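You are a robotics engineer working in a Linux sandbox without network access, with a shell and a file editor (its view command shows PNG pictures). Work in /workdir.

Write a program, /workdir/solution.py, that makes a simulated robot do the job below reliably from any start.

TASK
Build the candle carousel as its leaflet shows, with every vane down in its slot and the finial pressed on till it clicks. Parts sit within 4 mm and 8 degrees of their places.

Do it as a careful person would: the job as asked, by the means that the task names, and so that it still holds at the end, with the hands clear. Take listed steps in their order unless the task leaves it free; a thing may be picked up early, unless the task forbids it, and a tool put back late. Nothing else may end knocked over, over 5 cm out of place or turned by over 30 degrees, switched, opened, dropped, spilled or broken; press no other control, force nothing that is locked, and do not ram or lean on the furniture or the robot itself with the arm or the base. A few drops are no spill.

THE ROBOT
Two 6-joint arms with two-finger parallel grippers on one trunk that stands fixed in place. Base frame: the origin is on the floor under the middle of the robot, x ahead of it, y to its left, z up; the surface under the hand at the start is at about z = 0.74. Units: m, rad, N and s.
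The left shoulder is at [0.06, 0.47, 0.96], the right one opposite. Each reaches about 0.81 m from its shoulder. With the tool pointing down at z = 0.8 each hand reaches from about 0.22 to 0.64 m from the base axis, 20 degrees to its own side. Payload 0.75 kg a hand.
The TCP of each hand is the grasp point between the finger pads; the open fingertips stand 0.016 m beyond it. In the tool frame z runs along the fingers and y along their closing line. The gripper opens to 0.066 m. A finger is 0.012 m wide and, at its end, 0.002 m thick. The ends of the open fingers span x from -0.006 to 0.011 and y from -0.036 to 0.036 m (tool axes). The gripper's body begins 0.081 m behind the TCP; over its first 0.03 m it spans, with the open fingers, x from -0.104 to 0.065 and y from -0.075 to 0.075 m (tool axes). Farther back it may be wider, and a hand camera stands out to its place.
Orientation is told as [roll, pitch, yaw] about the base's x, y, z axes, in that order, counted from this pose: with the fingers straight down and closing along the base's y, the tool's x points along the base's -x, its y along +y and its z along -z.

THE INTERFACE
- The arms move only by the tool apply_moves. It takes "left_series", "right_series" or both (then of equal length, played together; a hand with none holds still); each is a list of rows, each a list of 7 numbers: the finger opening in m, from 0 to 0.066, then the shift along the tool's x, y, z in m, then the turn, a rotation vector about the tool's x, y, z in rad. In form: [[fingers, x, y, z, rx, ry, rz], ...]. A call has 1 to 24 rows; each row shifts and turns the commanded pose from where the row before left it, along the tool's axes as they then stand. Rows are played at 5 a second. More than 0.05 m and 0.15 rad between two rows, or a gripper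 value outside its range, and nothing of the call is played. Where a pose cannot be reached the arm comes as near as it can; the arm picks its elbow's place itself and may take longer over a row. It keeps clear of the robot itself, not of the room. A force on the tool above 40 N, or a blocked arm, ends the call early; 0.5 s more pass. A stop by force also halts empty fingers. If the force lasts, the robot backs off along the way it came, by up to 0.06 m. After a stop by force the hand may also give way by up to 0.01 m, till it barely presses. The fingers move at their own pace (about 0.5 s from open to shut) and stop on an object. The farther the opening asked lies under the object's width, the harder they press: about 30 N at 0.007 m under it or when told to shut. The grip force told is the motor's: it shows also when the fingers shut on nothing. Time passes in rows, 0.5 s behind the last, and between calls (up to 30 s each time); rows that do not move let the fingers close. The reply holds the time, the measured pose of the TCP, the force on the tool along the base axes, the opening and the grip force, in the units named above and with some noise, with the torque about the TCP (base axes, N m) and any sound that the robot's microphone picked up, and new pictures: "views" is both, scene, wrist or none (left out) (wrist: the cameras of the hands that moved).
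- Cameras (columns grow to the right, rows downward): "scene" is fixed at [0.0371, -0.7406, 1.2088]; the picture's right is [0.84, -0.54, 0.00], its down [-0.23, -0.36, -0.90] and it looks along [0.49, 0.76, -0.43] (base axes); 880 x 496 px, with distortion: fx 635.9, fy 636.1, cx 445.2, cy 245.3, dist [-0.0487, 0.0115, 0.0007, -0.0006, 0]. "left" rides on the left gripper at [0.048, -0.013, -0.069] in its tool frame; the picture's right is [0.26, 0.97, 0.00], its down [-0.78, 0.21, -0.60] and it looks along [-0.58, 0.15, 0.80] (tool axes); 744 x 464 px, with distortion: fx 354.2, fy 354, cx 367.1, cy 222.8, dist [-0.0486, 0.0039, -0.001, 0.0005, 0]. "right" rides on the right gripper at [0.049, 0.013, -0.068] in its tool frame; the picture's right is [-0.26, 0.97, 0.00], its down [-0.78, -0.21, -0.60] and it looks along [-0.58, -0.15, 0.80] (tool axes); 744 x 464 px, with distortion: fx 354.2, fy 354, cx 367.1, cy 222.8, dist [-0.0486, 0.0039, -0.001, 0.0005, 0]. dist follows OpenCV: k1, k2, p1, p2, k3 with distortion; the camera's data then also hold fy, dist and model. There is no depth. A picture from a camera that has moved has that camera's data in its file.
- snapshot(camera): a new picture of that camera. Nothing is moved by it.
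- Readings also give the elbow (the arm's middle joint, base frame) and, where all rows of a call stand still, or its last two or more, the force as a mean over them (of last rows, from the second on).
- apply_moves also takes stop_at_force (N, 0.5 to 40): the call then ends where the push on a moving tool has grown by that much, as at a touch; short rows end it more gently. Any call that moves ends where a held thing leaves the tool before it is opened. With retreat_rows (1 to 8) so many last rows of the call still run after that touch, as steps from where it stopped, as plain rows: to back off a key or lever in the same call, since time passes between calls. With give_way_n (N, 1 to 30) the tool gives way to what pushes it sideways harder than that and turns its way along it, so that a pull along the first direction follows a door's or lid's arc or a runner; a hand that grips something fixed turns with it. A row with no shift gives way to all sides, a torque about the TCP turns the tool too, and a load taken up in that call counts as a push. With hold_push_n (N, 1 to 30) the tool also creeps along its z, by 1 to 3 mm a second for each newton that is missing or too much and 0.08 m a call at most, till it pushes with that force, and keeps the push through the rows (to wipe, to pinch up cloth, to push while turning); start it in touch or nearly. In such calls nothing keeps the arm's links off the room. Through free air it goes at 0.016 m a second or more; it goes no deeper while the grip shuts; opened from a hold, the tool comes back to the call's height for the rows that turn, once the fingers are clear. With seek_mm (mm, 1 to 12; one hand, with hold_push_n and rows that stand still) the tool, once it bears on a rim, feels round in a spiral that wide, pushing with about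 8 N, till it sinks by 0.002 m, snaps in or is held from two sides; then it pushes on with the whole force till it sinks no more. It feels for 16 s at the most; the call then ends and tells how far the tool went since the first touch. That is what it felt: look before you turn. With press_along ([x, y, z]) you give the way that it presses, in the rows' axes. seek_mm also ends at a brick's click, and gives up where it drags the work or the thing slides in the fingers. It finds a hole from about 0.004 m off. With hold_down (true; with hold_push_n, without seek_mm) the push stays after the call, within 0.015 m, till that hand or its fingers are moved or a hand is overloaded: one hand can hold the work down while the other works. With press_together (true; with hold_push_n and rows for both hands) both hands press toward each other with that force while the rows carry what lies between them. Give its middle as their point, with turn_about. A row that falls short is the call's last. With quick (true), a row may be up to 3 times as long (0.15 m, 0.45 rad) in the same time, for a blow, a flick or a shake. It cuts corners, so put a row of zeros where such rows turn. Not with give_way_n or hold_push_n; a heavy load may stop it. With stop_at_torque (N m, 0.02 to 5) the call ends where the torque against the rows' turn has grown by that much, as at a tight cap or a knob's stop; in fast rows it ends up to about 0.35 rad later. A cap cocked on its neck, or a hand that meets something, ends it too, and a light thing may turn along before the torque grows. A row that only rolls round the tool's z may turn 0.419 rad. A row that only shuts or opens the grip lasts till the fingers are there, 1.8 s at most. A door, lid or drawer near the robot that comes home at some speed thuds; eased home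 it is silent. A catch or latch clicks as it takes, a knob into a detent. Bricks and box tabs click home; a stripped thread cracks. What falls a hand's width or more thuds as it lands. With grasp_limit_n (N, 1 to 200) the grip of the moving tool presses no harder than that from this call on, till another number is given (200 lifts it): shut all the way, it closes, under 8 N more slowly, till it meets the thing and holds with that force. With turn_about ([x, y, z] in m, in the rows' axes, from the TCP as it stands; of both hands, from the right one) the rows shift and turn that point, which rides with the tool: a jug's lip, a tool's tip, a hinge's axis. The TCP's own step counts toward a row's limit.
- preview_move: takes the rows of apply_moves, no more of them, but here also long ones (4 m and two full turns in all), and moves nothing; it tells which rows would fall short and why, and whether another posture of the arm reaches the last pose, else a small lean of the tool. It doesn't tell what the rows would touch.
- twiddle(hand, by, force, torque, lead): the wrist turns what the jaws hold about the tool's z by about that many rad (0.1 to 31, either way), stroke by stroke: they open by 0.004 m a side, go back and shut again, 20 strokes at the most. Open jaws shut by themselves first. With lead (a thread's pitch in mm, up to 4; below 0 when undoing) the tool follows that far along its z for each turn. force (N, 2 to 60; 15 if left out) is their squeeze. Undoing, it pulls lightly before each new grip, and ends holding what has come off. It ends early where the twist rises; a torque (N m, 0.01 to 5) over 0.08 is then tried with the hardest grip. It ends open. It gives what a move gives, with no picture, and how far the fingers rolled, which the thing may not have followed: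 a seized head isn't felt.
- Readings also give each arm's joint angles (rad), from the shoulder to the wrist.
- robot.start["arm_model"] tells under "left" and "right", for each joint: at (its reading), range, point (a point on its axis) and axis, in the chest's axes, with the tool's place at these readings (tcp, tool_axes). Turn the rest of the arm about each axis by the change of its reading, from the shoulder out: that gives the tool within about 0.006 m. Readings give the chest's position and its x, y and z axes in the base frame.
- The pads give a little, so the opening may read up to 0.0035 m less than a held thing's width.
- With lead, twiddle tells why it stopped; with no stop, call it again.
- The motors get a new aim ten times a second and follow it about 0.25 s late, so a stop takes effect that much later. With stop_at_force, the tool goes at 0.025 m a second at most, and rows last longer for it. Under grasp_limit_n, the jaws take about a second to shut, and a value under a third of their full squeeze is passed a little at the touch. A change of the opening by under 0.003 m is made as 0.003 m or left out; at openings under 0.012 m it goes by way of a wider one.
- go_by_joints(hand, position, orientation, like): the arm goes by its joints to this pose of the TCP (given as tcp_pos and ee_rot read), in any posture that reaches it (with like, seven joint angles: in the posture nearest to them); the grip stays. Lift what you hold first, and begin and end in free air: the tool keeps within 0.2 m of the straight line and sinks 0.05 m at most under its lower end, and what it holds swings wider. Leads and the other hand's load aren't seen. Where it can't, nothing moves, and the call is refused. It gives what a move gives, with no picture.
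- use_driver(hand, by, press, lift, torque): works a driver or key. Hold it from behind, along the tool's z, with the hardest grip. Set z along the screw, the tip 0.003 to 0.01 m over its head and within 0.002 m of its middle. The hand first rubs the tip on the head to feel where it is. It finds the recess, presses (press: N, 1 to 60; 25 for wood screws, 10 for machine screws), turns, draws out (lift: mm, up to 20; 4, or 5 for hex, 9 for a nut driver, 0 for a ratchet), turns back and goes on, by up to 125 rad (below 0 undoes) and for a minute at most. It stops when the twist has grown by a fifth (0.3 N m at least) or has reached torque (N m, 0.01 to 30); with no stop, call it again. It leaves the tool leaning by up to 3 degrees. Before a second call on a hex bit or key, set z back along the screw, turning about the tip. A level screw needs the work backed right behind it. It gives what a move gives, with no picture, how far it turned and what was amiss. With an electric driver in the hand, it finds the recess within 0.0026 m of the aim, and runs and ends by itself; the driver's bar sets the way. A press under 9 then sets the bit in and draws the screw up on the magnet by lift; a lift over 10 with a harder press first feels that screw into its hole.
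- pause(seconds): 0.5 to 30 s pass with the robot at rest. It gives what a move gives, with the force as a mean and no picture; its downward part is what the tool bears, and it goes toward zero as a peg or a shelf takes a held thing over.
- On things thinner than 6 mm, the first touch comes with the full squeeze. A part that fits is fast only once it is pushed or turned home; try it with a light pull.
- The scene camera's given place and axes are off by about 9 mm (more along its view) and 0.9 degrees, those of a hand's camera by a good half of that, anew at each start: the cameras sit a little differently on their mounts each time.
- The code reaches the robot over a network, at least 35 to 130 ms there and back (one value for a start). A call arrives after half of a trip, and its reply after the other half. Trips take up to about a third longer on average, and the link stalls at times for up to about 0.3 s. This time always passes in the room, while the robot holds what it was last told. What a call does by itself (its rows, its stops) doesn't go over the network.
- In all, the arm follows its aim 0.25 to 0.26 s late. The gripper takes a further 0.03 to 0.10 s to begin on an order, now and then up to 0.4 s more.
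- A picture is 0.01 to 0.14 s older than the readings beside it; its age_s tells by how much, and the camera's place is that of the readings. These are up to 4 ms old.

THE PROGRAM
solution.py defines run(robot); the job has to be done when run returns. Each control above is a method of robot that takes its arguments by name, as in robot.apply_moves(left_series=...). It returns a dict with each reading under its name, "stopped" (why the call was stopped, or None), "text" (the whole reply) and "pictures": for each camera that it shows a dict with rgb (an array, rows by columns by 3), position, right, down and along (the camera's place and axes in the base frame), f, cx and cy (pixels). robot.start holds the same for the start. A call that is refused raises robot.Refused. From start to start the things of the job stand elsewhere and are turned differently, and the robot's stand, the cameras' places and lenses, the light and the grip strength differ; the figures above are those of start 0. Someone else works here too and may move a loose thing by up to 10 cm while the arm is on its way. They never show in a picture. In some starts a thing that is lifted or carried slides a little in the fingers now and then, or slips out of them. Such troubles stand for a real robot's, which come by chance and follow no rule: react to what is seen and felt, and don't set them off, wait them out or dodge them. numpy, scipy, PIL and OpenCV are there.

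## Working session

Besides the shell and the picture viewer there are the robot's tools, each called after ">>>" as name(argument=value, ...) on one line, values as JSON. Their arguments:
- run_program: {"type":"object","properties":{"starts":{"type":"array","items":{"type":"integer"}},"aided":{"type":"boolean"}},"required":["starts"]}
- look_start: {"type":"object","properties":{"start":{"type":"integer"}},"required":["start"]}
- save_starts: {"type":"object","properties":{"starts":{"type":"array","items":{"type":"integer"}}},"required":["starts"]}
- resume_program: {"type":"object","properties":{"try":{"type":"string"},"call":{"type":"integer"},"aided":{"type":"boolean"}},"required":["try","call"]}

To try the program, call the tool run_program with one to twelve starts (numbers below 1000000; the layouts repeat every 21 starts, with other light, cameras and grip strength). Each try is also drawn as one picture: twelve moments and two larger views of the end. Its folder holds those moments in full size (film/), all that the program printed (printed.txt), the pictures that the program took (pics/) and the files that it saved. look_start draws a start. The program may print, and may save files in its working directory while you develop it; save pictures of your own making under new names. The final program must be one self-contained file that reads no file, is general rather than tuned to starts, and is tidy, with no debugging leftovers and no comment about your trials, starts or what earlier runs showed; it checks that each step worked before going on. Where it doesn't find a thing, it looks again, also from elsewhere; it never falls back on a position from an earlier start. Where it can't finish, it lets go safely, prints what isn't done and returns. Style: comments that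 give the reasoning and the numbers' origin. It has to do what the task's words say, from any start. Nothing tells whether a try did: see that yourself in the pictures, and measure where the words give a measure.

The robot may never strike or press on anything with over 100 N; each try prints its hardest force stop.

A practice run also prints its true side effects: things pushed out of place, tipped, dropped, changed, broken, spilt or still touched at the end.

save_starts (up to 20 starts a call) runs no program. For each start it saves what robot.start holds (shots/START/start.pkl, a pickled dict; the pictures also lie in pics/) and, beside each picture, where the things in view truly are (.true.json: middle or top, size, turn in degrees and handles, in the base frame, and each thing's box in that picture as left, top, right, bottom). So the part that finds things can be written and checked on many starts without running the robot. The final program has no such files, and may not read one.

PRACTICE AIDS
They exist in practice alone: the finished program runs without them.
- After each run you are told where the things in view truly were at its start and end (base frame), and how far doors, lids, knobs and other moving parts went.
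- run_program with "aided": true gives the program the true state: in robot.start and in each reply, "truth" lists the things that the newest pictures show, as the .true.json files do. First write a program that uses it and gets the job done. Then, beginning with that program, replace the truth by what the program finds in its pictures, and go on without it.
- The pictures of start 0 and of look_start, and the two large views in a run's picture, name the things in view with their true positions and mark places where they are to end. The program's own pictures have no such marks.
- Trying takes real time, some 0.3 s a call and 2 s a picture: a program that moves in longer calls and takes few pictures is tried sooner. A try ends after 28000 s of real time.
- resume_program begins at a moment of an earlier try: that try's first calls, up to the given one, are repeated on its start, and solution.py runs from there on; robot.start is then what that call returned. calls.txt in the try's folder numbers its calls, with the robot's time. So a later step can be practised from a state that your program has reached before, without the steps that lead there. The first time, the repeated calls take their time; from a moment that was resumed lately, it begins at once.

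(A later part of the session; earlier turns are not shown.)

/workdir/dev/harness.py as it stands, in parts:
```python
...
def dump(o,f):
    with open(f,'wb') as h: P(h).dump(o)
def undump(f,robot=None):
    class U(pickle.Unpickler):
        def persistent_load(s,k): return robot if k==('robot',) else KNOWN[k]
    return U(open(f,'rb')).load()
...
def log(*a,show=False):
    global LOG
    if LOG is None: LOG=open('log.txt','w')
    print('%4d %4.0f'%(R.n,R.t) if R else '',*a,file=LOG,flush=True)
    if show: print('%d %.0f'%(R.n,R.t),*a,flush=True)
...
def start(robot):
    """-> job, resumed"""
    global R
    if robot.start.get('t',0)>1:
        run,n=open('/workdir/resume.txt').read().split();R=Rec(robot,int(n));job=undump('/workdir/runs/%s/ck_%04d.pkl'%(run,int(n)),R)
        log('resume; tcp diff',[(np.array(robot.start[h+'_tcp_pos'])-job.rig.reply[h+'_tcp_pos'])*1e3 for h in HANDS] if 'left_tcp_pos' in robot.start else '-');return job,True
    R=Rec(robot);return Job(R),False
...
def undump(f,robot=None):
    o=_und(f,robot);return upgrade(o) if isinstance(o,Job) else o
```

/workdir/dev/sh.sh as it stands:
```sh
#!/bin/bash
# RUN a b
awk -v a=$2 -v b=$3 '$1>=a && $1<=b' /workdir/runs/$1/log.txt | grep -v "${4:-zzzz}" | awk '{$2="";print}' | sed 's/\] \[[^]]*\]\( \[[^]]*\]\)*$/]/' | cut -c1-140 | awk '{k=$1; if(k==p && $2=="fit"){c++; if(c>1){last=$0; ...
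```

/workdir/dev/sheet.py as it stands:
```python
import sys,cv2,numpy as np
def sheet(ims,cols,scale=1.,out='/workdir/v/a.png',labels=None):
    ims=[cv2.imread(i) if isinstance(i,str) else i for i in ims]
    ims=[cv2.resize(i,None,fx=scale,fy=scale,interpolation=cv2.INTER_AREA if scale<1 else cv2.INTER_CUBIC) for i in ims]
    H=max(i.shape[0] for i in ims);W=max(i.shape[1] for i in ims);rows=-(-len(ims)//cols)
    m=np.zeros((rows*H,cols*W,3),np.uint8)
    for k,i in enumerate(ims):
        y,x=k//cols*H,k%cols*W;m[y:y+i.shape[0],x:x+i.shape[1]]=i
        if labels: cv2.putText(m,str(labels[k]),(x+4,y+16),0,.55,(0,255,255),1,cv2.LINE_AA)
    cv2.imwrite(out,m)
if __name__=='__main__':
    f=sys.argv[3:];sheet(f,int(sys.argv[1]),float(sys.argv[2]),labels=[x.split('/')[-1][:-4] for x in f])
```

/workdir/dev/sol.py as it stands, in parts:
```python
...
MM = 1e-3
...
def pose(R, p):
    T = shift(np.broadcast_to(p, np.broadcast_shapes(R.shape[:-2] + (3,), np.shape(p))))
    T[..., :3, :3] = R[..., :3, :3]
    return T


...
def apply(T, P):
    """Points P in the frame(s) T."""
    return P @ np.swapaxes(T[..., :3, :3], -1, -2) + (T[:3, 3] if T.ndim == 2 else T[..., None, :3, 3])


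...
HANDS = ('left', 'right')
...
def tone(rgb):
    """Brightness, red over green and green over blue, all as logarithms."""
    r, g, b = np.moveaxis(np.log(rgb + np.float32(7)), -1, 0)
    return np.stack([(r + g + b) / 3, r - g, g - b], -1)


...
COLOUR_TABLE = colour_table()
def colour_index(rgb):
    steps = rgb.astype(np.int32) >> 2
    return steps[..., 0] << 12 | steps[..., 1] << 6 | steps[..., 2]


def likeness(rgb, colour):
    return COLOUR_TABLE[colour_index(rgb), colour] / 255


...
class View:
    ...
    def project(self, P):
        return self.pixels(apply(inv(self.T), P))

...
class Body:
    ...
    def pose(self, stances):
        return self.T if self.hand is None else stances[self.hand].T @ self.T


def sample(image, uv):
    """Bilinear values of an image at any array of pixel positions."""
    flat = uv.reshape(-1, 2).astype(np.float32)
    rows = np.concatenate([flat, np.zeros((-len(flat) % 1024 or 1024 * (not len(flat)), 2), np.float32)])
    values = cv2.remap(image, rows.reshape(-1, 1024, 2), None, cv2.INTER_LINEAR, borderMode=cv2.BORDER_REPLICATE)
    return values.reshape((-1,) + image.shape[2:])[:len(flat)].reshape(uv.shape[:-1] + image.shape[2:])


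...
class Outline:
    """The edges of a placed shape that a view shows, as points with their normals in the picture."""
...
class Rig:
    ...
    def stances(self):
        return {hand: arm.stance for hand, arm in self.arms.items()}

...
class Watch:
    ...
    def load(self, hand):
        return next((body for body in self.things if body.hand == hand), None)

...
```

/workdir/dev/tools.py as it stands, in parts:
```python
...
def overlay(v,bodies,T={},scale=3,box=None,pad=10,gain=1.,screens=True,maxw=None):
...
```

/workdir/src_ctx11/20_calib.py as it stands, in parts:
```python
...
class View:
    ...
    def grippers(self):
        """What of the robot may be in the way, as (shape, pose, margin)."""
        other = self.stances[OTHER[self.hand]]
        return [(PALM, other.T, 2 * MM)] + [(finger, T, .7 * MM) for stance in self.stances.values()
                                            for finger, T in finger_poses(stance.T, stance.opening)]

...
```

```bash
cd /workdir; cat src/60_rig.py
```

```text
# ---------------------------------------------------------------------------------------------
# Driving the soft arms
# ---------------------------------------------------------------------------------------------

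OPEN = .066
JOINT_SIGNS = {'left': np.array([-1, 1, 1, -1, 1, -1]), 'right': np.ones(6)}


def read_joints(reply, hand):
    """The joint angles; the TCP's place, which is read more finely, sharpens them."""
    q = np.delete(reply[hand + '_joint angles'], 2) * JOINT_SIGNS[hand]
    T, told, J = forward(hand, q), read_pose(reply, hand), jacobian(hand, q)
    weighted = J.T / np.array([.1 * MM] * 3 + [.0012] * 3) ** 2
    return q + np.linalg.solve(weighted @ J + np.eye(6) / .0005 ** 2,
                               weighted @ np.r_[told[:3, 3] - T[:3, 3], rotvec(told @ inv(T))])


def gravity_levers(hand, q):
    """Roughly the torque (kg m) with which the arm's own weight turns each joint."""
    frames = link_frames(hand, q)
    levers = np.zeros(6)
    for last, mass, place in ((1, .8, (.02, 0, .2)), (2, .8, (0, 0, .15)), (5, 1., (-.02, 0, .09))):
        centre = apply(frames[last], np.array(place))
        for j in range(last + 1):
            levers[j] -= mass * cross(frames[j][:3, JOINT_AXES[j]], centre - frames[j][:3, 3])[2]
    return levers


class Arm:
    """Book-keeping for one arm. Joint angles are as read; `aim` is what the motors were told.

    Friction holds each joint until its aim is some way ahead of it. That lead is the sag under
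    the arm's weight plus or minus the play, and a joint lands off it by the scatter. The
    figures come from step responses; what they miss is learnt as the arm moves."""

    SAG = np.array([0, -.030, -.009, -.03, -.05, 0])
    PLAY = np.array([.003, .0106, .0055, .002, .0035, .004])
    PLAY_BY_LOAD = np.array([0, .0105, 0, 0, 0, 0])
    SCATTER = np.array([.0009, .002, .0025, .003, .0025, .0035])
    STIFFNESS = np.array([43, 265, 227, 78, 37, 10.])   # N m for each radian of lead

    def __init__(self, hand, calibration):
        self.hand, self.calibration = hand, calibration
        self.grip, self.stance, self.gain = OPEN, None, np.ones(3)
        self.aim, self.command, self.aim_known = None, None, False
        self.learnt = {1: np.zeros(6), -1: np.zeros(6)}

    @property
    def offsets(self):
        return self.calibration.offsets[self.hand]

    def lead(self, q, way=0):
        """How far ahead the aim must be to move each joint up (1), down (-1) or hold it (0)."""
        load = gravity_levers(self.hand, q)
        return (self.SAG * load + way * (self.PLAY + self.PLAY_BY_LOAD * abs(load))
                + (1 + way) / 2 * self.learnt[1] + (1 - way) / 2 * self.learnt[-1])

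    def learn(self, end, ways):
        """Correct the leads by how a move has ended. A free move ends within 6 mm and 17 mrad; beyond
        that the arm has met something, or the robot has cut rows short, and the aim is in doubt."""
        miss = between(forward(self.hand, end), forward(self.hand, self.stance.q))
        self.aim_known &= bool(norm(miss[:3]) < 6 * MM and norm(miss[3:]) < .017)
        for way, learnt in self.learnt.items() if self.aim_known else ():
            learnt[:] = np.clip(learnt + (ways == way) * .2 * np.clip(end - self.stance.q, -.005, .005), -.008, .008)

    def take_aim(self, aim, known):
        self.aim, self.command, self.aim_known = aim, forward(self.hand, aim), known

    def rows(self, aims):
        """The rows that lead from the present aim through the given ones."""
        rows = []
        for aim in np.clip(aims, JOINT_LOW + .002, JOINT_HIGH - .002):
            step = between(self.command, forward(self.hand, aim))
            parts = int(max(norm(step[:3]) / .045, norm(step[3:]) / .135)) + 1
            for T in forward(self.hand, np.linspace(self.aim, aim, parts + 1)[1:]):
                # Rows are rounded on their way. Each makes up for the last, or the errors would add up.
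                step = between(self.command, T)
                step = np.r_[step[:3].round(4), step[3:].round(3)]
                rows.append([float(self.grip)] + step.tolist())
                self.command = self.command @ twist(step)
            self.aim = np.array(aim)
        return rows

    def aims(self, path):
        """Aims that make the joints run along a path, and the way that each has gone last."""
        aims, way, turned_at = [], np.zeros(6), self.stance.q
        for q, ahead in zip(path, np.vstack([path[1:], path[-1:]])):
            # A joint is driven once it has a noticeable way to go, here or in the next row.
            driven = abs(ahead - turned_at) > .0004
            way = np.where(driven, np.sign(ahead - turned_at), way)
            turned_at = np.where(driven, q, turned_at)
            aims.append(np.where(way, q + self.lead(q, way), self.aim))
        return aims, way

    def smoothed(self, aims, way):
        """The robot renews its motors' aims only once they are 1 mm or 9 mrad off, and then with a
        jerk. Short steps keep the jerks small, and a quiver of the last joint keeps them coming."""
        steps = np.vstack([np.linspace(a, b, int(abs(b - a).max() / .004) + 2)[1:] for a, b in zip([self.aim] + aims, aims)])
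        steps[:-1, 5] += .012 * way * (-1) ** np.arange(len(steps) - 1, 0, -1)
        return steps


class Trouble(Exception):
    """Something didn't go as planned; the step is taken up again from what is seen then."""


class Rig:
    """Both arms and their cameras, in the calibrated frame."""

    def __init__(self, robot):
        self.robot, self.calibration, self.snaps = robot, Calibration(), 0
        self.arms = {hand: Arm(hand, self.calibration) for hand in HANDS}
        self.note(robot.start)
        for arm in self.arms.values():
            arm.take_aim(arm.stance.q + arm.lead(arm.stance.q), False)

    def listen(self, reply):
        self.snaps += any(word in str(reply.get('heard')) for word in ('snap', 'click'))
        return reply

    def note(self, reply):
        self.reply = self.listen(reply)
        for hand, arm in self.arms.items():
            q = read_joints(reply, hand)
            arm.stance = Stance(hand, q, reply[hand + '_opening'], self.calibration.tool(hand, q))

    @property
    def stances(self):
        return {hand: arm.stance for hand, arm in self.arms.items()}

    def tool(self, hand):
        return self.arms[hand].stance.T

    def joints(self, hand):
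        return self.arms[hand].stance.q + self.calibration.offsets[hand]

    def fix_aim(self, hand):
        """Rows only change the aim; where it isn't known, this sets it to hold the arm as it is."""
        arm = self.arms[hand]
        if not arm.aim_known:
            aim = arm.stance.q + arm.lead(arm.stance.q)
            T = forward(hand, aim)
            angles = Rotation.from_matrix((T @ POINTING_DOWN)[:3, :3]).as_euler('xyz')
            try:
                self.note(self.robot.go_by_joints(hand=hand, position=T[:3, 3].tolist(), orientation=angles.tolist(),
                                                  like=list(self.reply[hand + '_joint angles'])))
                arm.take_aim(aim, not self.reply['stopped'])
            except self.robot.Refused:
                pass

    def play(self, aims, **options):
        """Send aims to one hand or both; it is a trouble if they don't run to their end."""
        rows = {hand: self.arms[hand].rows(aims[hand]) for hand in aims}
        count = max(map(len, rows.values()))
        rows = {h: r + [[float(self.arms[h].grip)] + [0.] * 6] * (count - len(r)) for h, r in rows.items()}
        for k in range(0, count, 24):
            try:
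                self.note(self.robot.apply_moves(**{h + '_series': r[k:k + 24] for h, r in rows.items()}, **options))
                fault = self.reply['stopped'] or next(
                    (line for line in self.reply['text'].splitlines() if 'short' in line or 'reach' in line), None)
            except self.robot.Refused as refusal:
                fault = 'a move was refused (%s)' % refusal
            if fault:
                # The robot then goes on from where it has got to.
                for hand in rows:
                    self.arms[hand].take_aim(self.arms[hand].stance.q, False)
                raise Trouble(fault)

    def follow(self, paths, learn=True, fine=False):
        """Run along paths of true joint angles; then take the lead off, or the joints creep on."""
        aims, ways, ends = {}, {}, {}
        for hand, path in paths.items():
            self.fix_aim(hand)
            arm, path = self.arms[hand], path - self.calibration.offsets[hand]
            (aims[hand], ways[hand]), ends[hand] = arm.aims(path), path[-1]
            aims[hand] += [aims[hand][-1], np.where(ways[hand], path[-1] + arm.lead(path[-1]), arm.aim)]
            if fine:
                aims[hand] = arm.smoothed(aims[hand], ways[hand][5] or 1)
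        self.play(aims)
        for hand in paths if learn else ():
            self.arms[hand].learn(ends[hand], ways[hand])

    def straight(self, hand, goal, step, **options):
        """Move the tool along a straight line, in steps that shorten towards its end."""
        start = self.tool(hand)
        way = between(start, goal)
        count = max(norm(way[:3]), .15 * norm(way[3:])) / step
        path = inverse(hand, blend(start, goal, np.sin(np.linspace(0, np.pi / 2, int(1.5 * count) + 3)[1:])))
        if abs(np.diff(np.vstack([self.joints(hand), path]), axis=0)).max() > .7:
            raise Trouble('the arm cannot follow a straight line here')
        self.follow({hand: path}, **options)

    def arc(self, hand, point):
        """How a point on the tool moves for each radian of the shoulder."""
        return jacobian(hand, self.joints(hand), apply(self.tool(hand), point))[:3, 1]

    def settle(self, hand, goal, point, within, tries, height=1., lever=.012):
        """Correct the last millimetres till a point on the tool is at its place; gives what is left.

        Each correction drives only those joints that gain more than their own scatter costs.
        Errors along the shoulder's arc count by the factor `height`, turns by `lever`."""
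        arm, errors = self.arms[hand], [np.inf] * 3
        for attempt in range(tries + 1):
            T, arc = self.tool(hand), unit(self.arc(hand, point))
            scale = np.diag([1, 1, 1, lever, lever, lever])
            scale[:3, :3] -= (1 - height) * np.outer(arc, arc)
            error = scale @ np.r_[apply(goal, point) - apply(T, point), rotvec(goal @ inv(T))]
            errors.append(norm(error))
            # A large error that three corrections haven't lessened means that something is in the way.
            if errors[-1] < within or attempt == tries or min(errors[-3:]) > max(2.5 * MM, .7 * errors[-4]):
                return errors[-1]
            J = scale @ jacobian(hand, self.joints(hand), apply(T, point))
            chosen = np.array(list(itertools.product((0, 1), repeat=6)))[1:]
            Jc = J * chosen[:, None]
            steps = np.linalg.solve(Jc.transpose(0, 2, 1) @ Jc + 1e-4 * np.eye(6), (error @ Jc)[..., None])[..., 0]
            costs = norm(error - steps @ J.T) ** 2 + .7 * (norm(Jc * arm.SCATTER) ** 2).sum(1)
            self.follow({hand: self.joints(hand) + np.outer((.5, 1), steps[costs.argmin()])}, fine=True)

    def sink(self, hand, point, depth, **options):
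        """Lower a point on the tool by the shoulder alone, so that no other joint's scatter comes in."""
        fractions = np.linspace(0, 1, int(abs(depth) / (1.5 * MM)) + 3)[1:]
        turns = np.outer(fractions, np.eye(6)[1] * -depth / self.arc(hand, point)[2])
        self.follow({hand: self.joints(hand) + turns}, fine=True, **options)

    def press(self, hand, goal, point, force):
        """Push a point on the tool straight down. An aim that simply lay below it would push the soft
        arm sideways too; so each joint is given the lead that makes its own share of the force."""
        self.fix_aim(hand)
        arm, q = self.arms[hand], inverse(hand, goal)
        J = jacobian(hand, q, apply(goal, point))
        way = -np.sign(np.linalg.inv(J)[:, 2]) * (force > 0)
        aim = q - arm.offsets + arm.lead(q, way) - force * J[2] / arm.STIFFNESS
        self.play({hand: list(np.linspace(arm.aim, aim, 8)[1:]) + [aim] * 3})

    def fingers(self, hand, opening, **options):
        arm = self.arms[hand]
        arm.grip = float(np.clip(opening, 0, OPEN))
        self.play({hand: [arm.aim] * 2}, **options)
        return arm.stance.opening

    def look(self, *hands):
        return [self.view(hand, self.listen(self.robot.snapshot(camera=hand))['pictures'][hand]) for hand in hands]

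    def view(self, hand, picture):
        view = View(picture, hand, self.stances, self.calibration.eyes, self.arms[hand].gain)
        self.arms[hand].gain = view.gain
        return view
```

```bash
cd /workdir; dev/sh.sh 029_start51 1558 1602 "zzz" | cut -c1-150 | head -42; dev/sh.sh 029_start51 1720 1768 "fingers\|straight\|settle" | cut -c1-150;  ls runs/029_start51 | grep "_1[567]" | tr '\n' ' '
```

```text
1558  fingers l 0.0->5.8 33.2
1559  straight l [0.3 0.9 0. ] F [-3.2 2.7 -1. ] o 5.8
1560  fit l 1 vane 0.41/63 [ 0.1 0.7 1.3 -0.1 0.6 -1.8]
1560  fit l 1 vane 0.85/40 [-0.1 0.3 0.6 -2. 0.1 -1.1]
1560  mount vane left [-17. 0. 22.] tilt 15
1566  fit l 2 vane 0.64/99 d1.4 hub 0.40/860 d3.8 rel [-18.6 -5.2 44.2 -2.5 3.5 179.2]
1566  fit l 2 hub 0.58/875 [-0.9 1.7 -1.2 -0.3 -0.3 -0.5]
  ..1566  fit l 2 vane 0.58/99 d0.6 hub 0.58/869 d0.1 rel [-17.2 -7.1 46.1 -2.3 2.5 179.7]
1567  straight l [-1. -0.4 -1.1] F [-4.8 4.4 -4.4] o 5.8
1575  settle l 8 1.42 [-1.2 0.3 -3.3]
1577  fit l 2 vane 0.72/80 d0.2 hub 0.57/849 d0.3 rel [ -17.1 -0.1 36.9 0.1 -2.9 -179. ]
1585  settle l 8 1.85 [-0.9 1.2 4. ]
1587  fit l 2 vane 0.63/113 d0.2 hub 0.56/865 d1.2 rel [ -16.7 0.6 43.6 0.4 -5.9 -179.9]
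1595  settle l 8 1.75 [-0.4 1.6 1.5]
1597  fit l 2 vane 0.60/99 d0.3 hub 0.53/871 d1.5 rel [-19.3 1.2 40.7 -0.4 1.2 179.9]
1597  fit l 2 hub 0.52/874 [ 0. -0.1 -0.3 -0.1 0. -0. ]
  ..1597  fit l 2 vane 0.67/72 d0.2 hub 0.60/805 d0.1 rel [11.1 16.1 40.6 0.4 1.1 60.3]
1598  sink 11.5 [ 0.2 -1.8 -6.5] F [ 15.9 -16.1 11.9]
1600  fit l 2 vane 0.90/37 d0.4 hub 0.51/798 d2.7 rel [10.4 16.6 34.5 2.4 -1.8 60.1]
1600  fit l 2 hub 0.54/812 [-0.1 -0.3 -0.2 -0.9 0.1 -0. ]
  ..1600  fit l 2 vane 0.90/40 d0.3 hub 0.56/776 d0.0 rel [19.5 -0.6 35. 1.2 -2.8 -0.3]
1601  sink -5.1 [-1.3 1.3 0.1] F [ 0.5 -0.5 -0.5]
1602  straight l [-0.6 0.7 -2.7] F [-2.1 2. -2. ] o 5.8
1602  TROUBLE the arm cannot follow a straight line here ['bring', 'run', 'enter', 'line_up', 'straight']
1602  put down vane left
1726  fit l 2 vane 0.81/204 [-0.1 -1. -0.4 -0.2 -0.2 -0.3]
1726  put down vane left
1731  forget vane [527.3 290.2 790.3]
1733  TROUBLE the vane could not be taken to its place in that grip ['bring']
1753  detect 8 vane 0.92 [493.5 366.3 763.6] up -0.86 missing []
1753  pick vane left [493.5 366.3 763.6] up [-0.1 0.5 -0.9] w 18.2 cost 1.8 tilt 4 skew 0 at [4.6 0.5 2.1]
1758  fit l 1 vane 0.96/158 [ 0.2 1.9 -1.1 1.2 -0.8 -0.8]
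1758  fit l 1 vane 0.96/159 [ 0. 0.1 -0.1 -0. -0.1 -0.1]
1760  fit l 2 vane 0.94/343 [ 0.1 0.3 -0.1 0.3 -0.1 -0.4]
1760  fit l 1 vane 0.93/184 [ 0. 0.2 -0.1 0.3 -0.1 -0.1]
  ..1760  fit l 2 racks 1.00/41 [ 0.2 3.7 0.8 0. 0. -0.2]
1768  fit l 1 vane 0.88/158 [ 0.1 -1.3 1.6 -0.3 0.7 0.8]
1768  put down vane left
ck_1547.pkl ck_1560.pkl ck_1602.pkl ck_1609.pkl ck_1630.pkl ck_1648.pkl ck_1675.pkl ck_1699.pkl ck_1733.pkl ck_1753.pkl d_1513.pkl d_1547.pkl d_1630.pkl d_1753.pkl m_1552.pkl m_1554.pkl m_1560.pkl m_1566.pkl m_1577.pkl m_1587.pkl m_1597.pkl m_1600.pkl m_1635.pkl m_1637.pkl m_1648.pkl m_1656.pkl m_1661.pkl m_1675.pkl m_1681.pkl m_1686.pkl m_1699.pkl m_1707.pkl m_1712.pkl m_1726.pkl m_1758.pkl m_1760.pkl m_1768.pkl tr_1602.pkl tr_1609.pkl tr_1648.pkl tr_1733.pkl tr_1773.pkl 
```

```bash
cd /workdir; cat > dev/t_h.py <<'E'
from harness import *
from tools import overlay,sheet
ims=[];lab=[]
for run,n in (('029_start51',1566),('029_start51',1597)):
    views,bodies,things,T,b0,sp=undump('/workdir/runs/%s/m_%04d.pkl'%(run,n))
    print(views[0].stances['left'].q*100)
    for v in views:
        ims.append(overlay(v,[b for b in things if b.kind.name in('vane','hub') ],T,1,box=[0,0,744,464],gain=1.2));lab.append('%s %d %s'%(run,n,v.hand))
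sheet(ims,2,labels=lab)
E
./py dev/t_h.py
```

```text
[-79.7   70.28  76.81  -6.46 139.62 275.6 ]
[-80.12  65.06  88.31  -2.11 132.34 277.18]
```

View /workdir/v/a.png

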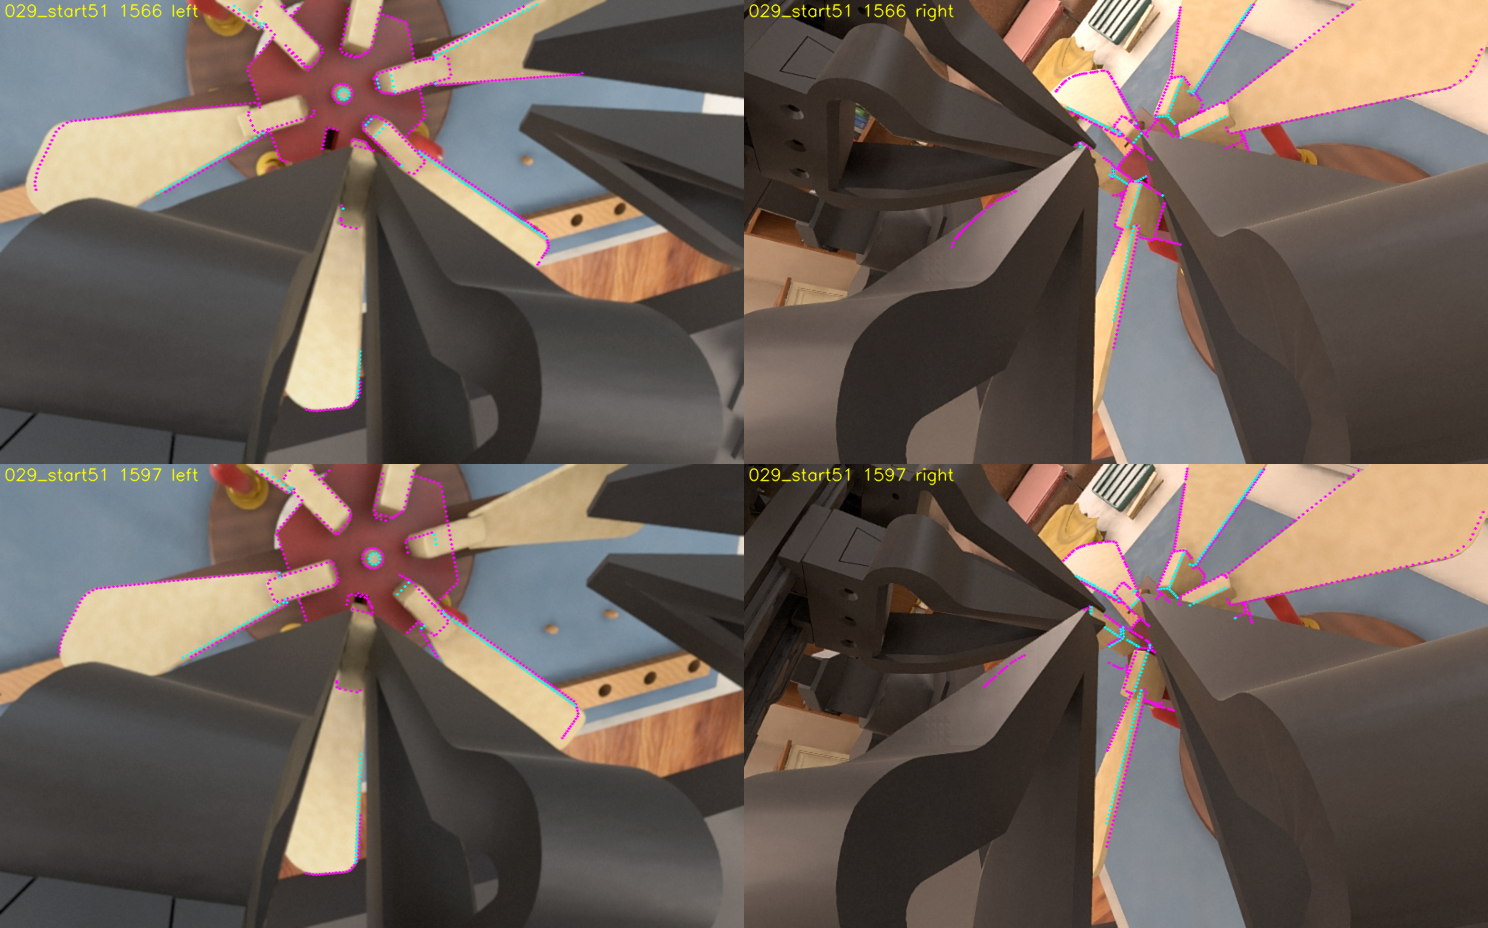

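```bash
cd /workdir; cat > dev/t_tone.py <<'E'
from harness import *
out=[]
for d in sorted(glob.glob('/workdir/runs/029_start*')):
    rows={h:[] for h in HANDS}
    fs=sorted(glob.glob(d+'/m_*.pkl'))
    for f in fs[::2]:
        views,bodies,things,T,b0,sp=undump(f);b=bodies[0]
        if b.match<.5 or b.points<60 or b.kind.name in('base','racks','platter'): continue
        for v in views[-2:]:
            own=v.stances[v.hand];cam=T.get(own,own.T)@v.eyes[v.hand]
            at=b.T if b.hand is None else T.get(v.stances[b.hand],v.stances[b.hand].T)@b.T
            o=Outline(v,cam,b.shape,at,v.grippers()+[(x.shape,x.pose(v.stances),.4*MM) for x in things if x is not b])
            k=o.border
            if k.sum()<10: continue
            rgb=sample(v.smooth,(o.uv-2*o.normal)[k]);rgo=sample(v.smooth,(o.uv+2*o.normal)[k])
            out.append((d[-2:],v.hand,b.kind.name,b.hand,o.colour[k],rgb,rgo,v.gain,f[-8:-4]))
pickle.dump(out,open('/tmp/tones.pkl','wb'))
E
time ./py dev/t_tone.py; cat > dev/t_h.py <<'E'
from harness import *
np.set_printoptions(precision=2)
out=pickle.load(open('/tmp/tones.pkl','rb'))
for s in sorted({o[0] for o in out}):
    line=s
    for h in HANDS:
        rgb=np.vstack([o[5] for o in out if o[0]==s and o[1]==h and o[2]=='vane']+[np.zeros((0,3),np.uint8)])
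        if len(rgb): t=tone(rgb);line+=' | %s %5d like %.2f low %.2f %s %s'%(h[0],len(rgb),likeness(rgb,CREAM).mean(),(likeness(rgb,CREAM)<.15).mean(),np.median(t,0),t.std(0))
    print(line)
for k in ('vane','tree','post','beam','taper','hub','finial'):
    L=np.hstack([likeness(o[5],o[4]) for o in out if o[2]==k]);print(k,len(L),'%.2f low %.2f'%(L.mean(),(L<.15).mean()))
rgb=np.vstack([o[5] for o in out if o[2]=='vane']);low=rgb[likeness(rgb,CREAM)<.15];print(np.bincount(COLOUR_TABLE[colour_index(low)].argmax(1))/len(rgb))
import matplotlib
E
./py dev/t_h.py 2>&1 | grep -v "^Trace\|File\|import mat"; grep -n "class View" -A42 src/20_calib.py
```

```text
42 | l  2997 like 0.76 low 0.15 [5.04 0.13 0.27] [0.34 0.05 0.05] | r  2353 like 0.56 low 0.29 [4.77 0.13 0.26] [0.37 0.05 0.07]
49 | l  1870 like 0.62 low 0.26 [4.94 0.12 0.25] [0.4  0.05 0.06] | r  2221 like 0.64 low 0.21 [4.91 0.12 0.28] [0.29 0.06 0.07]
51 | l  3633 like 0.73 low 0.15 [4.99 0.12 0.26] [0.32 0.05 0.06] | r  2769 like 0.63 low 0.27 [4.92 0.12 0.27] [0.41 0.07 0.09]
53 | l  3017 like 0.72 low 0.15 [4.94 0.13 0.28] [0.41 0.05 0.06] | r  2440 like 0.61 low 0.27 [4.92 0.14 0.29] [0.39 0.06 0.07]
55 | l  1799 like 0.29 low 0.61 [5.2  0.29 0.37] [0.32 0.14 0.06] | r  2868 like 0.66 low 0.16 [4.81 0.13 0.28] [0.26 0.05 0.06]
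56 | l  2581 like 0.82 low 0.10 [5.07 0.13 0.27] [0.3  0.04 0.05] | r  2383 like 0.57 low 0.32 [4.95 0.13 0.26] [0.43 0.06 0.08]
57 | l  2201 like 0.72 low 0.18 [4.99 0.13 0.26] [0.34 0.06 0.06] | r  1601 like 0.66 low 0.21 [4.86 0.13 0.28] [0.3  0.05 0.06]
58
59 | l  2780 like 0.84 low 0.08 [5.1  0.13 0.27] [0.29 0.04 0.04] | r  1749 like 0.65 low 0.24 [4.9  0.12 0.26] [0.33 0.04 0.06]
60 | l  2303 like 0.79 low 0.13 [5.09 0.13 0.28] [0.34 0.04 0.05] | r  1736 like 0.54 low 0.34 [4.87 0.13 0.28] [0.29 0.06 0.08]
61 | l    66 like 0.76 low 0.17 [4.98 0.15 0.29] [0.29 0.02 0.04] | r   127 like 0.70 low 0.02 [4.74 0.14 0.32] [0.19 0.02 0.04]
62 | l  1815 like 0.78 low 0.13 [5.07 0.12 0.26] [0.28 0.05 0.05] | r  2552 like 0.66 low 0.21 [4.93 0.12 0.27] [0.31 0.06 0.07]
vane 47861 0.67 low 0.21
tree 20439 0.77 low 0.12
post 20084 0.64 low 0.19
beam 25851 0.48 low 0.33
taper 16486 0.95 low 0.01
hub 19200 0.85 low 0.10
finial 6531 0.62 low 0.19
[0.02 0.   0.09 0.   0.   0.02 0.05 0.02 0.02 0.  ]
ModuleNotFoundError: No module named 'matplotlib'
17:class View:
18-    """A picture of a hand camera, with the stances of both arms at that moment."""
19-
20-    def __init__(self, picture, hand, stances, eyes, gain):
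21-        self.rgb, self.hand, self.stances, self.eyes = picture['rgb'], hand, stances, eyes
22-        own = mat_gain(self.rgb)
23-        self.gain = gain if own is None else own
24-        self.f = np.array([picture['f'], picture['fy']])
25-        self.centre = np.array([picture['cx'], picture['cy']])
26-        self.dist = np.array(picture['dist'])
27-        self.size = np.array(self.rgb.shape[1::-1])
28-
29-    @property
30-    def T(self):
31-        return self.stances[self.hand].T @ self.eyes[self.hand]
32-
33-    @cached_property
34-    def smooth(self):
35-        return np.minimum(cv2.GaussianBlur(np.float32(self.rgb * self.gain), (0, 0), .6) + .5, 255).astype(np.uint8)
36-
37-    def grippers(self):
38-        """What of the robot may be in the way, as (shape, pose, margin)."""
39-        other = self.stances[OTHER[self.hand]]
40-        return [(PALM, other.T, 2 * MM)] + [(finger, T, .7 * MM) for stance in self.stances.values()
41-                                            for finger, T in finger_poses(stance.T, stance.opening)]
42-
43-    def pixels(self, C):
44-        """Pixels of points given in the camera's frame; far off for those out of its view."""
45-        z = np.maximum(C[..., 2], 1e-4)
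46-        x, y = np.clip(C[..., 0] / z, -2, 2), np.clip(C[..., 1] / z, -2, 2)
47-        k1, k2, p1, p2 = self.dist[:4]
48-        r2 = x * x + y * y
49-        scale = 1 + r2 * (k1 + k2 * r2) + 2 * (p1 * y + p2 * x)
50-        return np.stack([x * scale + p2 * r2, y * scale + p1 * r2], -1) * self.f + self.centre
51-
52-    def project(self, P):
53-        return self.pixels(apply(inv(self.T), P))
54-
55-    def contains(self, uv, margin=0):
56-        return ((uv >= margin) & (uv <= self.size - 1 - margin)).all(-1)
57-
58-    def undistorted(self, uv):
59-        K = np.array([[self.f[0], 0, self.centre[0]], [0, self.f[1], self.centre[1]], [0, 0, 1]])
real	0m32.203s
user	0m28.694s
sys	0m0.612s
```

```bash
cd /workdir; cat > dev/t_h.py <<'E'
from harness import *
np.set_printoptions(precision=2)
out=pickle.load(open('/tmp/tones.pkl','rb'))
for s in sorted({o[0] for o in out}):
    line=s
    for h in HANDS:
        g=np.log([o[7] for o in out if o[0]==s and o[1]==h]);t=np.c_[g.mean(1),g[:,0]-g[:,1],g[:,1]-g[:,2]]
        line+=' | %s b%s r%s g%s'%(h[0],*np.percentile(t,(2,50,98),axis=0).T)
    print(line.replace('0.','.'))
views=undump('/workdir/runs/029_start55/d_0044.pkl')[0]
for v in views:
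    if v.hand=='left':
        g=np.log(v.gain);px=v.rgb[::4,::4].reshape(-1,3);b,r,gr=tone(px).T
        print(g.mean().round(2),(g[0]-g[1]).round(2),(g[1]-g[2]).round(2),((abs(b - 4.9) < .4) & (abs(r + .17) < .14) & (abs(gr + .12) < .09)).sum(),end=' ; ')
from tools import sheet
ims=[v.rgb for v in views if v.hand=='left'][:3]+[undump('/workdir/runs/029_start55/m_0184.pkl')[0][-1].rgb]
cv2.imwrite('v/a.png',cv2.resize(np.vstack([np.hstack(ims[:2]),np.hstack(ims[2:])])[...,::-1],None,fx=.7,fy=.7))
E
./py dev/t_h.py
```

```text
42 | l b[-.21 -.12  .04] r[-.04  .    .02] g[-.01  .01  .02] | r b[-.33 -.17  .01] r[.01 .03 .05] g[-.01  .01  .03]
49 | l b[-.32 -.22 -.07] r[-.02  .    .02] g[-.03 -.01  .  ] | r b[-.39 -.25  .02] r[-.04 -.01  .01] g[-.03 -.02  .01]
51 | l b[-.29 -.09  .05] r[-.03 -.02  .01] g[-.03 -.01  .01] | r b[-.28 -.14  .11] r[-.14 -.12 -.1 ] g[-.09 -.08 -.06]
53 | l b[-.26 -.11  .06] r[-.03 -.01  .02] g[-.04 -.02 -.  ] | r b[-.37 -.14 -.01] r[-.03 -.    .02] g[-.04 -.02 -.  ]
55 | l b[. . .] r[. . .] g[. . .] | r b[-.3  -.12  .08] r[-.04 -.    .03] g[-.05  .    .03]
56 | l b[-.26 -.13  .02] r[-.02  .    .02] g[-.02 -.    .01] | r b[-.27 -.08  .1 ] r[-.04 -.02  .01] g[-.03 -.02 -.  ]
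57 | l b[-.26 -.15  .09] r[-.03  .    .03] g[-.    .01  .03] | r b[-.28 -.1   .12] r[-.02  .01  .04] g[-.02  .    .03]
58 | l b[-.52 -.4  -.15] r[.   .02 .03] g[-.02 -.    .  ] | r b[-.29 -.09  .09] r[.   .02 .05] g[-.04 -.02 -.01]
59 | l b[-.33 -.17 -.03] r[.02 .03 .05] g[.   .02 .03] | r b[-.38 -.21 -.05] r[-.01  .01  .03] g[.02 .04 .05]
60 | l b[-.27 -.14  .08] r[.   .02 .04] g[-.03 -.01  .  ] | r b[-.47 -.34 -.15] r[.01 .04 .07] g[.01 .03 .04]
61 | l b[-.25 -.06  .1 ] r[-.04 -.    .02] g[-.04 -.02  .  ] | r b[-.32 -.14  .03] r[-.03 -.01  .01] g[-.03 -.01  .01]
62 | l b[-.36 -.23 -.  ] r[.05 .06 .08] g[.02 .03 .04] | r b[-.33 -.11 -.01] r[-.03  .01  .04] g[-.01  .02  .03]
0.0 0.0 0.0 3 ; 0.0 0.0 0.0 53 ; 0.0 0.0 0.0 9 ; 0.0 0.0 0.0 54 ; 0.0 0.0 0.0 99 ; 0.0 0.0 0.0 15 ; 0.0 0.0 0.0 0 ; 0.0 0.0 0.0 0 ; 0.0 0.0 0.0 2 ; 0.0 0.0 0.0 31 ; 
```

View /workdir/v/a.png

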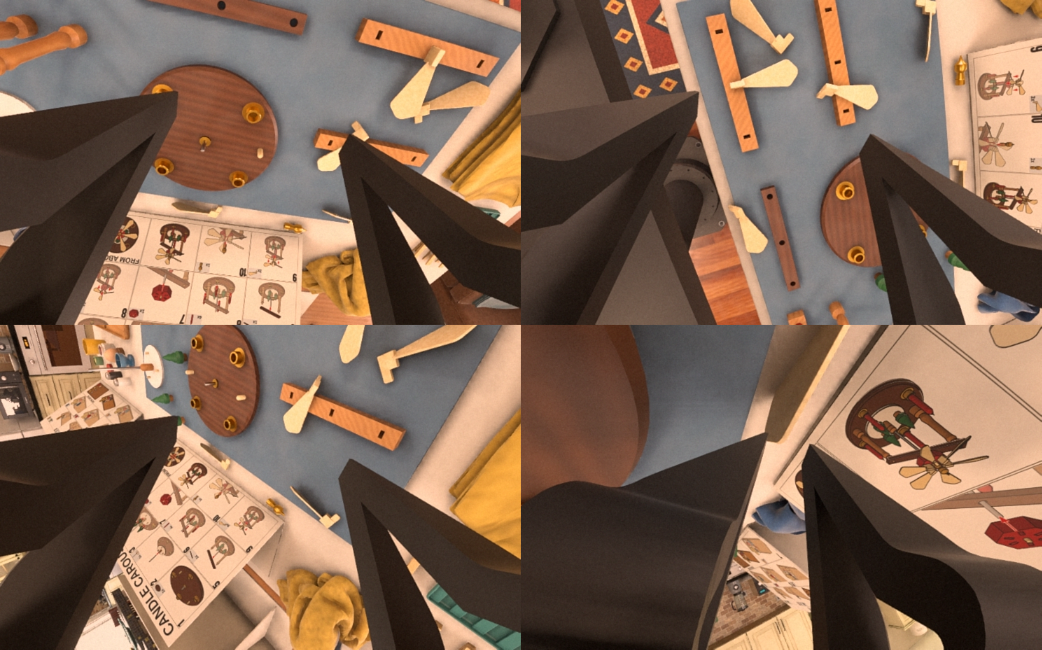

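```bash
cd /workdir; cat > dev/t_cast.py <<'E'
from harness import *
np.set_printoptions(precision=2)
def cast0(rgb):
    px=rgb[::4,::4].reshape(-1,3);b=px.sum(1);d=px[b<=np.percentile(b,25)].mean(0);return d
rows=[]
pics={}
for f in sorted(glob.glob('/workdir/shots/*/start.pkl')):
    s=pickle.load(open(f,'rb'))
    for h in HANDS: pics[int(f.split('/')[-2]),h]=[s['pictures'][h]['rgb']]
for f in sorted(glob.glob('/workdir/runs/02[5-9]*/d_004[0-9].pkl')):
    try: views=undump(f)[0]
    except Exception as e: continue
    for h in HANDS: pics[int(f.split('/')[-2].split('start')[1]),h]=[v.rgb for v in views if v.hand==h]
pickle.dump({k:[x[::4,::4].copy() for x in v] for k,v in pics.items()},open('/tmp/pics.pkl','wb'))
for k,v in sorted(pics.items()):
    d=np.log(cast0(v[0]));c=np.array([d.mean(),d[0]-d[1],d[1]-d[2]])
    px=v[0][::4,::4].reshape(-1,3);t=tone(px);m=np.array([-.22,-.18])+c[1:]
    for w in (.14,.08,.06): sel=(abs(t[:,0]-4.85)<.65)&(abs(t[:,1:]-m).max(1)<w);m=np.median(t[sel,1:],0)
    rows.append(np.r_[k[0],c,np.median(t[sel,0]),m,sel.sum()])
r=np.array(rows);print(len(r));print('pct');print(np.percentile(r,(0,3,16,50,84,97,100),axis=0));print('diff',np.percentile(r[:,5:7]-r[:,2:4],(0,3,50,97,100),axis=0).T)
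for j in (5,6): print(np.polyfit(r[:,j-3],r[:,j],1))
print(r[np.argsort(-abs(r[:,5]+.17))[:8]])
E
./py dev/t_cast.py; grep -n "gain" src/*.py
```

```text
88
pct
[[   0.      3.25   -0.01    0.04    4.65   -0.27   -0.18 2563.  ]
 [   1.      3.33    0.03    0.06    4.7    -0.23   -0.17 3087.46]
 [   6.92    3.45    0.08    0.1     4.77   -0.2    -0.14 3660.96]
 [  22.5     3.58    0.11    0.13    4.88   -0.17   -0.12 4624.5 ]
 [  55.08    3.67    0.15    0.16    4.96   -0.14   -0.1  5363.6 ]
 [  61.      3.83    0.24    0.22    5.12    0.03    0.04 6127.84]
 [  62.      3.92    0.34    0.28    5.27    0.17    0.17 6470.  ]]
diff [[-0.33 -0.32 -0.28 -0.19 -0.09]
 [-0.29 -0.28 -0.24 -0.16 -0.06]]
[ 1.07 -0.28]
[ 1.01 -0.24]
[[  51.      3.47    0.26    0.22    5.27    0.17    0.16 5233.  ]
 [  11.      3.47    0.26    0.24    5.25    0.16    0.17 5291.  ]
 [  12.      3.33    0.17    0.19    5.14    0.07    0.11 4058.  ]
 [  55.      3.63    0.34    0.28    4.93    0.01   -0.01 6106.  ]
 [  10.      3.54    0.23    0.21    4.81   -0.07   -0.07 4218.  ]
 [  33.      3.55   -0.01    0.06    4.84   -0.27   -0.17 4251.  ]
 [  15.      3.62    0.21    0.22    4.88   -0.08   -0.04 5579.  ]
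 [   6.      3.59    0.02    0.1     4.87   -0.24   -0.14 3336.  ]]
src/15_colour.py:40:def mat_gain(rgb):
src/20_calib.py:20:    def __init__(self, picture, hand, stances, eyes, gain):
src/20_calib.py:22:        own = mat_gain(self.rgb)
src/20_calib.py:23:        self.gain = gain if own is None else own
src/20_calib.py:35:        return np.minimum(cv2.GaussianBlur(np.float32(self.rgb * self.gain), (0, 0), .6) + .5, 255).astype(np.uint8)
src/50_fit.py:18:        """Each border point that was found speaks for the pose, each other one against it."""
src/55_find.py:63:            # Another thing's colour tells less against a cell than mat or table: it may only hide it.
src/55_find.py:64:            against = (votes @ np.where(np.isin(COLOURS, (BLUE, WHITE)), 2, 1))[:, None] - votes + 1.5 * 255
src/55_find.py:65:            self.agree[(slice(None), *cells.T)] = (255. * votes / (votes + against)).T[:BLUE]
src/55_find.py:121:            gained = self.score(kind, new)
src/55_find.py:122:            T[gained >= value], value = new[gained >= value], np.maximum(gained, value)
src/60_rig.py:44:        self.grip, self.stance, self.gain = OPEN, None, np.ones(3)
src/60_rig.py:104:    """Something didn't go as planned; the step is taken up again from what is seen then."""
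src/60_rig.py:200:        Each correction drives only those joints that gain more than their own scatter costs.
src/60_rig.py:245:        view = View(picture, hand, self.stances, self.calibration.eyes, self.arms[hand].gain)
src/60_rig.py:246:        self.arms[hand].gain = view.gain
src/80_plan.py:29:    # Then the clearances, for each grip only as long as it may still gain by another pose.
src/85_watch.py:252:        """Find the platter or the hub again when it may have spun farther than one fit follows."""
src/87_hands.py:44:        """Open the fingers and draw them back. A stop by force halts them, so they may need telling again."""
src/87_hands.py:113:        # It looks from some way off first, in case the part has been moved, and again from near.
src/90_job.py:294:    def find_again(self, step):
src/90_job.py:314:                return self.find_again(step)
src/90_job.py:341:        print('Trying again, since %s.' % trouble)
```

```bash
cd /workdir; cat > dev/t_h.py <<'E'
from harness import *
np.set_printoptions(precision=2)
out=[o for o in pickle.load(open('/tmp/tones.pkl','rb')) if o[:2]!=('55','left')]
for kind in ('vane','beam','post'):
  rgb=np.vstack([o[5] for o in out if o[2]==kind]);t=tone(rgb);col=np.hstack([o[4] for o in out if o[2]==kind])
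  for a in np.arange(3.6,5.6,.2):
    k=(t[:,0]>=a)&(t[:,0]<a+.2)
    if k.mean()>.01: print(kind,'%.1f %.2f like %.2f'%(a,k.mean(),likeness(rgb[k],col[k]).mean()),*np.percentile(t[k,1:],(10,50,90),axis=0).T)
for o in out:
    if o[0]=='51' and o[8] in('1292','1497','1566','1597'): print(o[8],o[1],np.percentile(tone(o[5]),(10,50,90),axis=0).T,o[7])
for n in (1292,1497):
    v=undump('/workdir/runs/029_start51/m_%04d.pkl'%n)[0][-1];b=undump('/workdir/runs/029_start51/m_%04d.pkl'%n)[1][0];uv=v.project(apply(b.T,np.array([[.04,0,.012],[.005,0,.01]])));print(v.gain,sample(v.rgb,uv),tone(sample(v.smooth,uv)))
E
./py dev/t_h.py
```

```text
vane 3.8 0.01 like 0.00 [0.07 0.15 0.21] [0.09 0.28 0.35]
vane 4.0 0.02 like 0.01 [0.08 0.16 0.28] [0.13 0.28 0.37]
vane 4.2 0.04 like 0.03 [0.1  0.16 0.28] [0.2  0.3  0.38]
vane 4.4 0.09 like 0.15 [0.11 0.17 0.25] [0.2  0.3  0.37]
vane 4.6 0.16 like 0.51 [0.11 0.15 0.21] [0.22 0.31 0.36]
vane 4.8 0.21 like 0.86 [0.1  0.14 0.18] [0.22 0.28 0.34]
vane 5.0 0.29 like 0.94 [0.07 0.12 0.15] [0.2  0.25 0.3 ]
vane 5.2 0.15 like 0.87 [0.04 0.09 0.12] [0.15 0.24 0.28]
beam 3.6 0.09 like 0.24 [0.2  0.35 0.44] [0.14 0.3  0.47]
beam 3.8 0.15 like 0.50 [0.17 0.27 0.36] [0.08 0.21 0.34]
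beam 4.0 0.19 like 0.60 [0.14 0.23 0.31] [0.06 0.16 0.24]
beam 4.2 0.30 like 0.62 [0.13 0.23 0.29] [0.07 0.14 0.21]
beam 4.4 0.15 like 0.52 [0.12 0.2  0.27] [0.06 0.14 0.18]
beam 4.6 0.04 like 0.11 [0.05 0.14 0.21] [0.03 0.07 0.16]
beam 4.8 0.02 like 0.00 [0.04 0.08 0.15] [0.   0.05 0.1 ]
beam 5.0 0.01 like 0.00 [0.01 0.07 0.11] [-0.01  0.04  0.1 ]
post 3.6 0.03 like 0.18 [0.14 0.27 0.36] [0.08 0.28 0.49]
post 3.8 0.04 like 0.34 [0.15 0.3  0.39] [0.11 0.34 0.53]
post 4.0 0.08 like 0.53 [0.16 0.34 0.4 ] [0.11 0.41 0.52]
post 4.2 0.17 like 0.69 [0.24 0.35 0.4 ] [0.21 0.41 0.51]
post 4.4 0.28 like 0.77 [0.26 0.33 0.37] [0.26 0.4  0.49]
post 4.6 0.23 like 0.81 [0.25 0.31 0.35] [0.28 0.38 0.47]
post 4.8 0.08 like 0.68 [0.18 0.29 0.32] [0.2  0.34 0.43]
post 5.0 0.01 like 0.26 [0.13 0.24 0.28] [0.11 0.24 0.37]
1497 left [[4.87 5.22 5.25]
 [0.01 0.04 0.31]
 [0.14 0.17 0.26]] [0.82 0.84 0.87]
1566 left [[4.61 4.78 5.16]
 [0.02 0.12 0.19]
 [0.17 0.25 0.31]] [0.8  0.82 0.84]
1566 right [[4.3  4.5  4.73]
 [0.   0.03 0.17]
 [0.01 0.03 0.34]] [0.73 0.83 0.9 ]
[0.89 0.9  0.92] [[224 221 194]
 [223 207 164]] [[5.29 0.   0.1 ]
 [5.21 0.06 0.21]]
[0.82 0.84 0.87] [[235 224 180]
 [237 229 192]] [[5.22 0.02 0.18]
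 [5.25 0.   0.15]]
```

```bash
cd /workdir; rm -rf src_ctx12; cp -r src src_ctx12; cat dev/t_kit.py; cat dev/ed.py; ls runs/02[6-9]*/d_004[0-9].pkl | wc -l; df -h /workdir | tail -1; du -sh runs
```

```text
from harness import *
import harness
harness.R=type('R',(),dict(n=0,t=0));os.chdir('/tmp')
Watch.look_round=lambda *a,**k:None
for run in sys.argv[1:]:
    d='/workdir/runs/%s/'%run
    views=undump(sorted(glob.glob(d+'d_*'))[0])[0];old=_o=harness._und(sorted(glob.glob(d+'ck_*'))[0])
    w=Watch.__new__(Watch);w.rig=old.rig;w.arms=old.arms;w.things=[];w.mounted={};w.lost=[];w.base=None;w.mat=shift([.49, 0, TABLE + 8 * MM]), .29, .52
    t=time.time();w.find_kit(views)
    far=[(b.kind.name,(b.middle*1e3).round(),round(float(b.match),2),round(float(b.T[2,2]),2)) for b in w.things[2:] if min(norm(b.middle-o.middle) for o in old.things if o.kind is b.kind)>.004]
    r=w.things[1]
    print(run,'t %.0f'%(time.time()-t),'racks %.2f'%r.match,'racked',[(round(b.T[2,3]*1e3),round(float(b.T[2,2]),2)) for b in w.all_of('vane') if abs(b.T[2,2])>.9],'missing',w.missing(),'least %.2f'%min(b.match for b in w.things),far,flush=True)
def sub(p,*pairs):
    import glob
    p=glob.glob('/workdir/src/%s*'%p)[0] if p[0].isdigit() else p
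    s=open(p).read()
    for a,b in zip(pairs[::2],pairs[1::2]):
        assert s.count(a)==1,(p,a,s.count(a));s=s.replace(a,b)
    open(p,'w').write(s)
def cut(p,a,b,new):
    import glob
    p=glob.glob('/workdir/src/%s*'%p)[0] if p[0].isdigit() else p
    s=open(p).read();assert s.count(a)==1,(p,a,s.count(a));i=s.index(a);j=s.index(b,i) if b else len(s)
    open(p,'w').write(s[:i]+new+s[j:])
23
/dev/vda        252G   23G   59G  29% /
22G	runs
```

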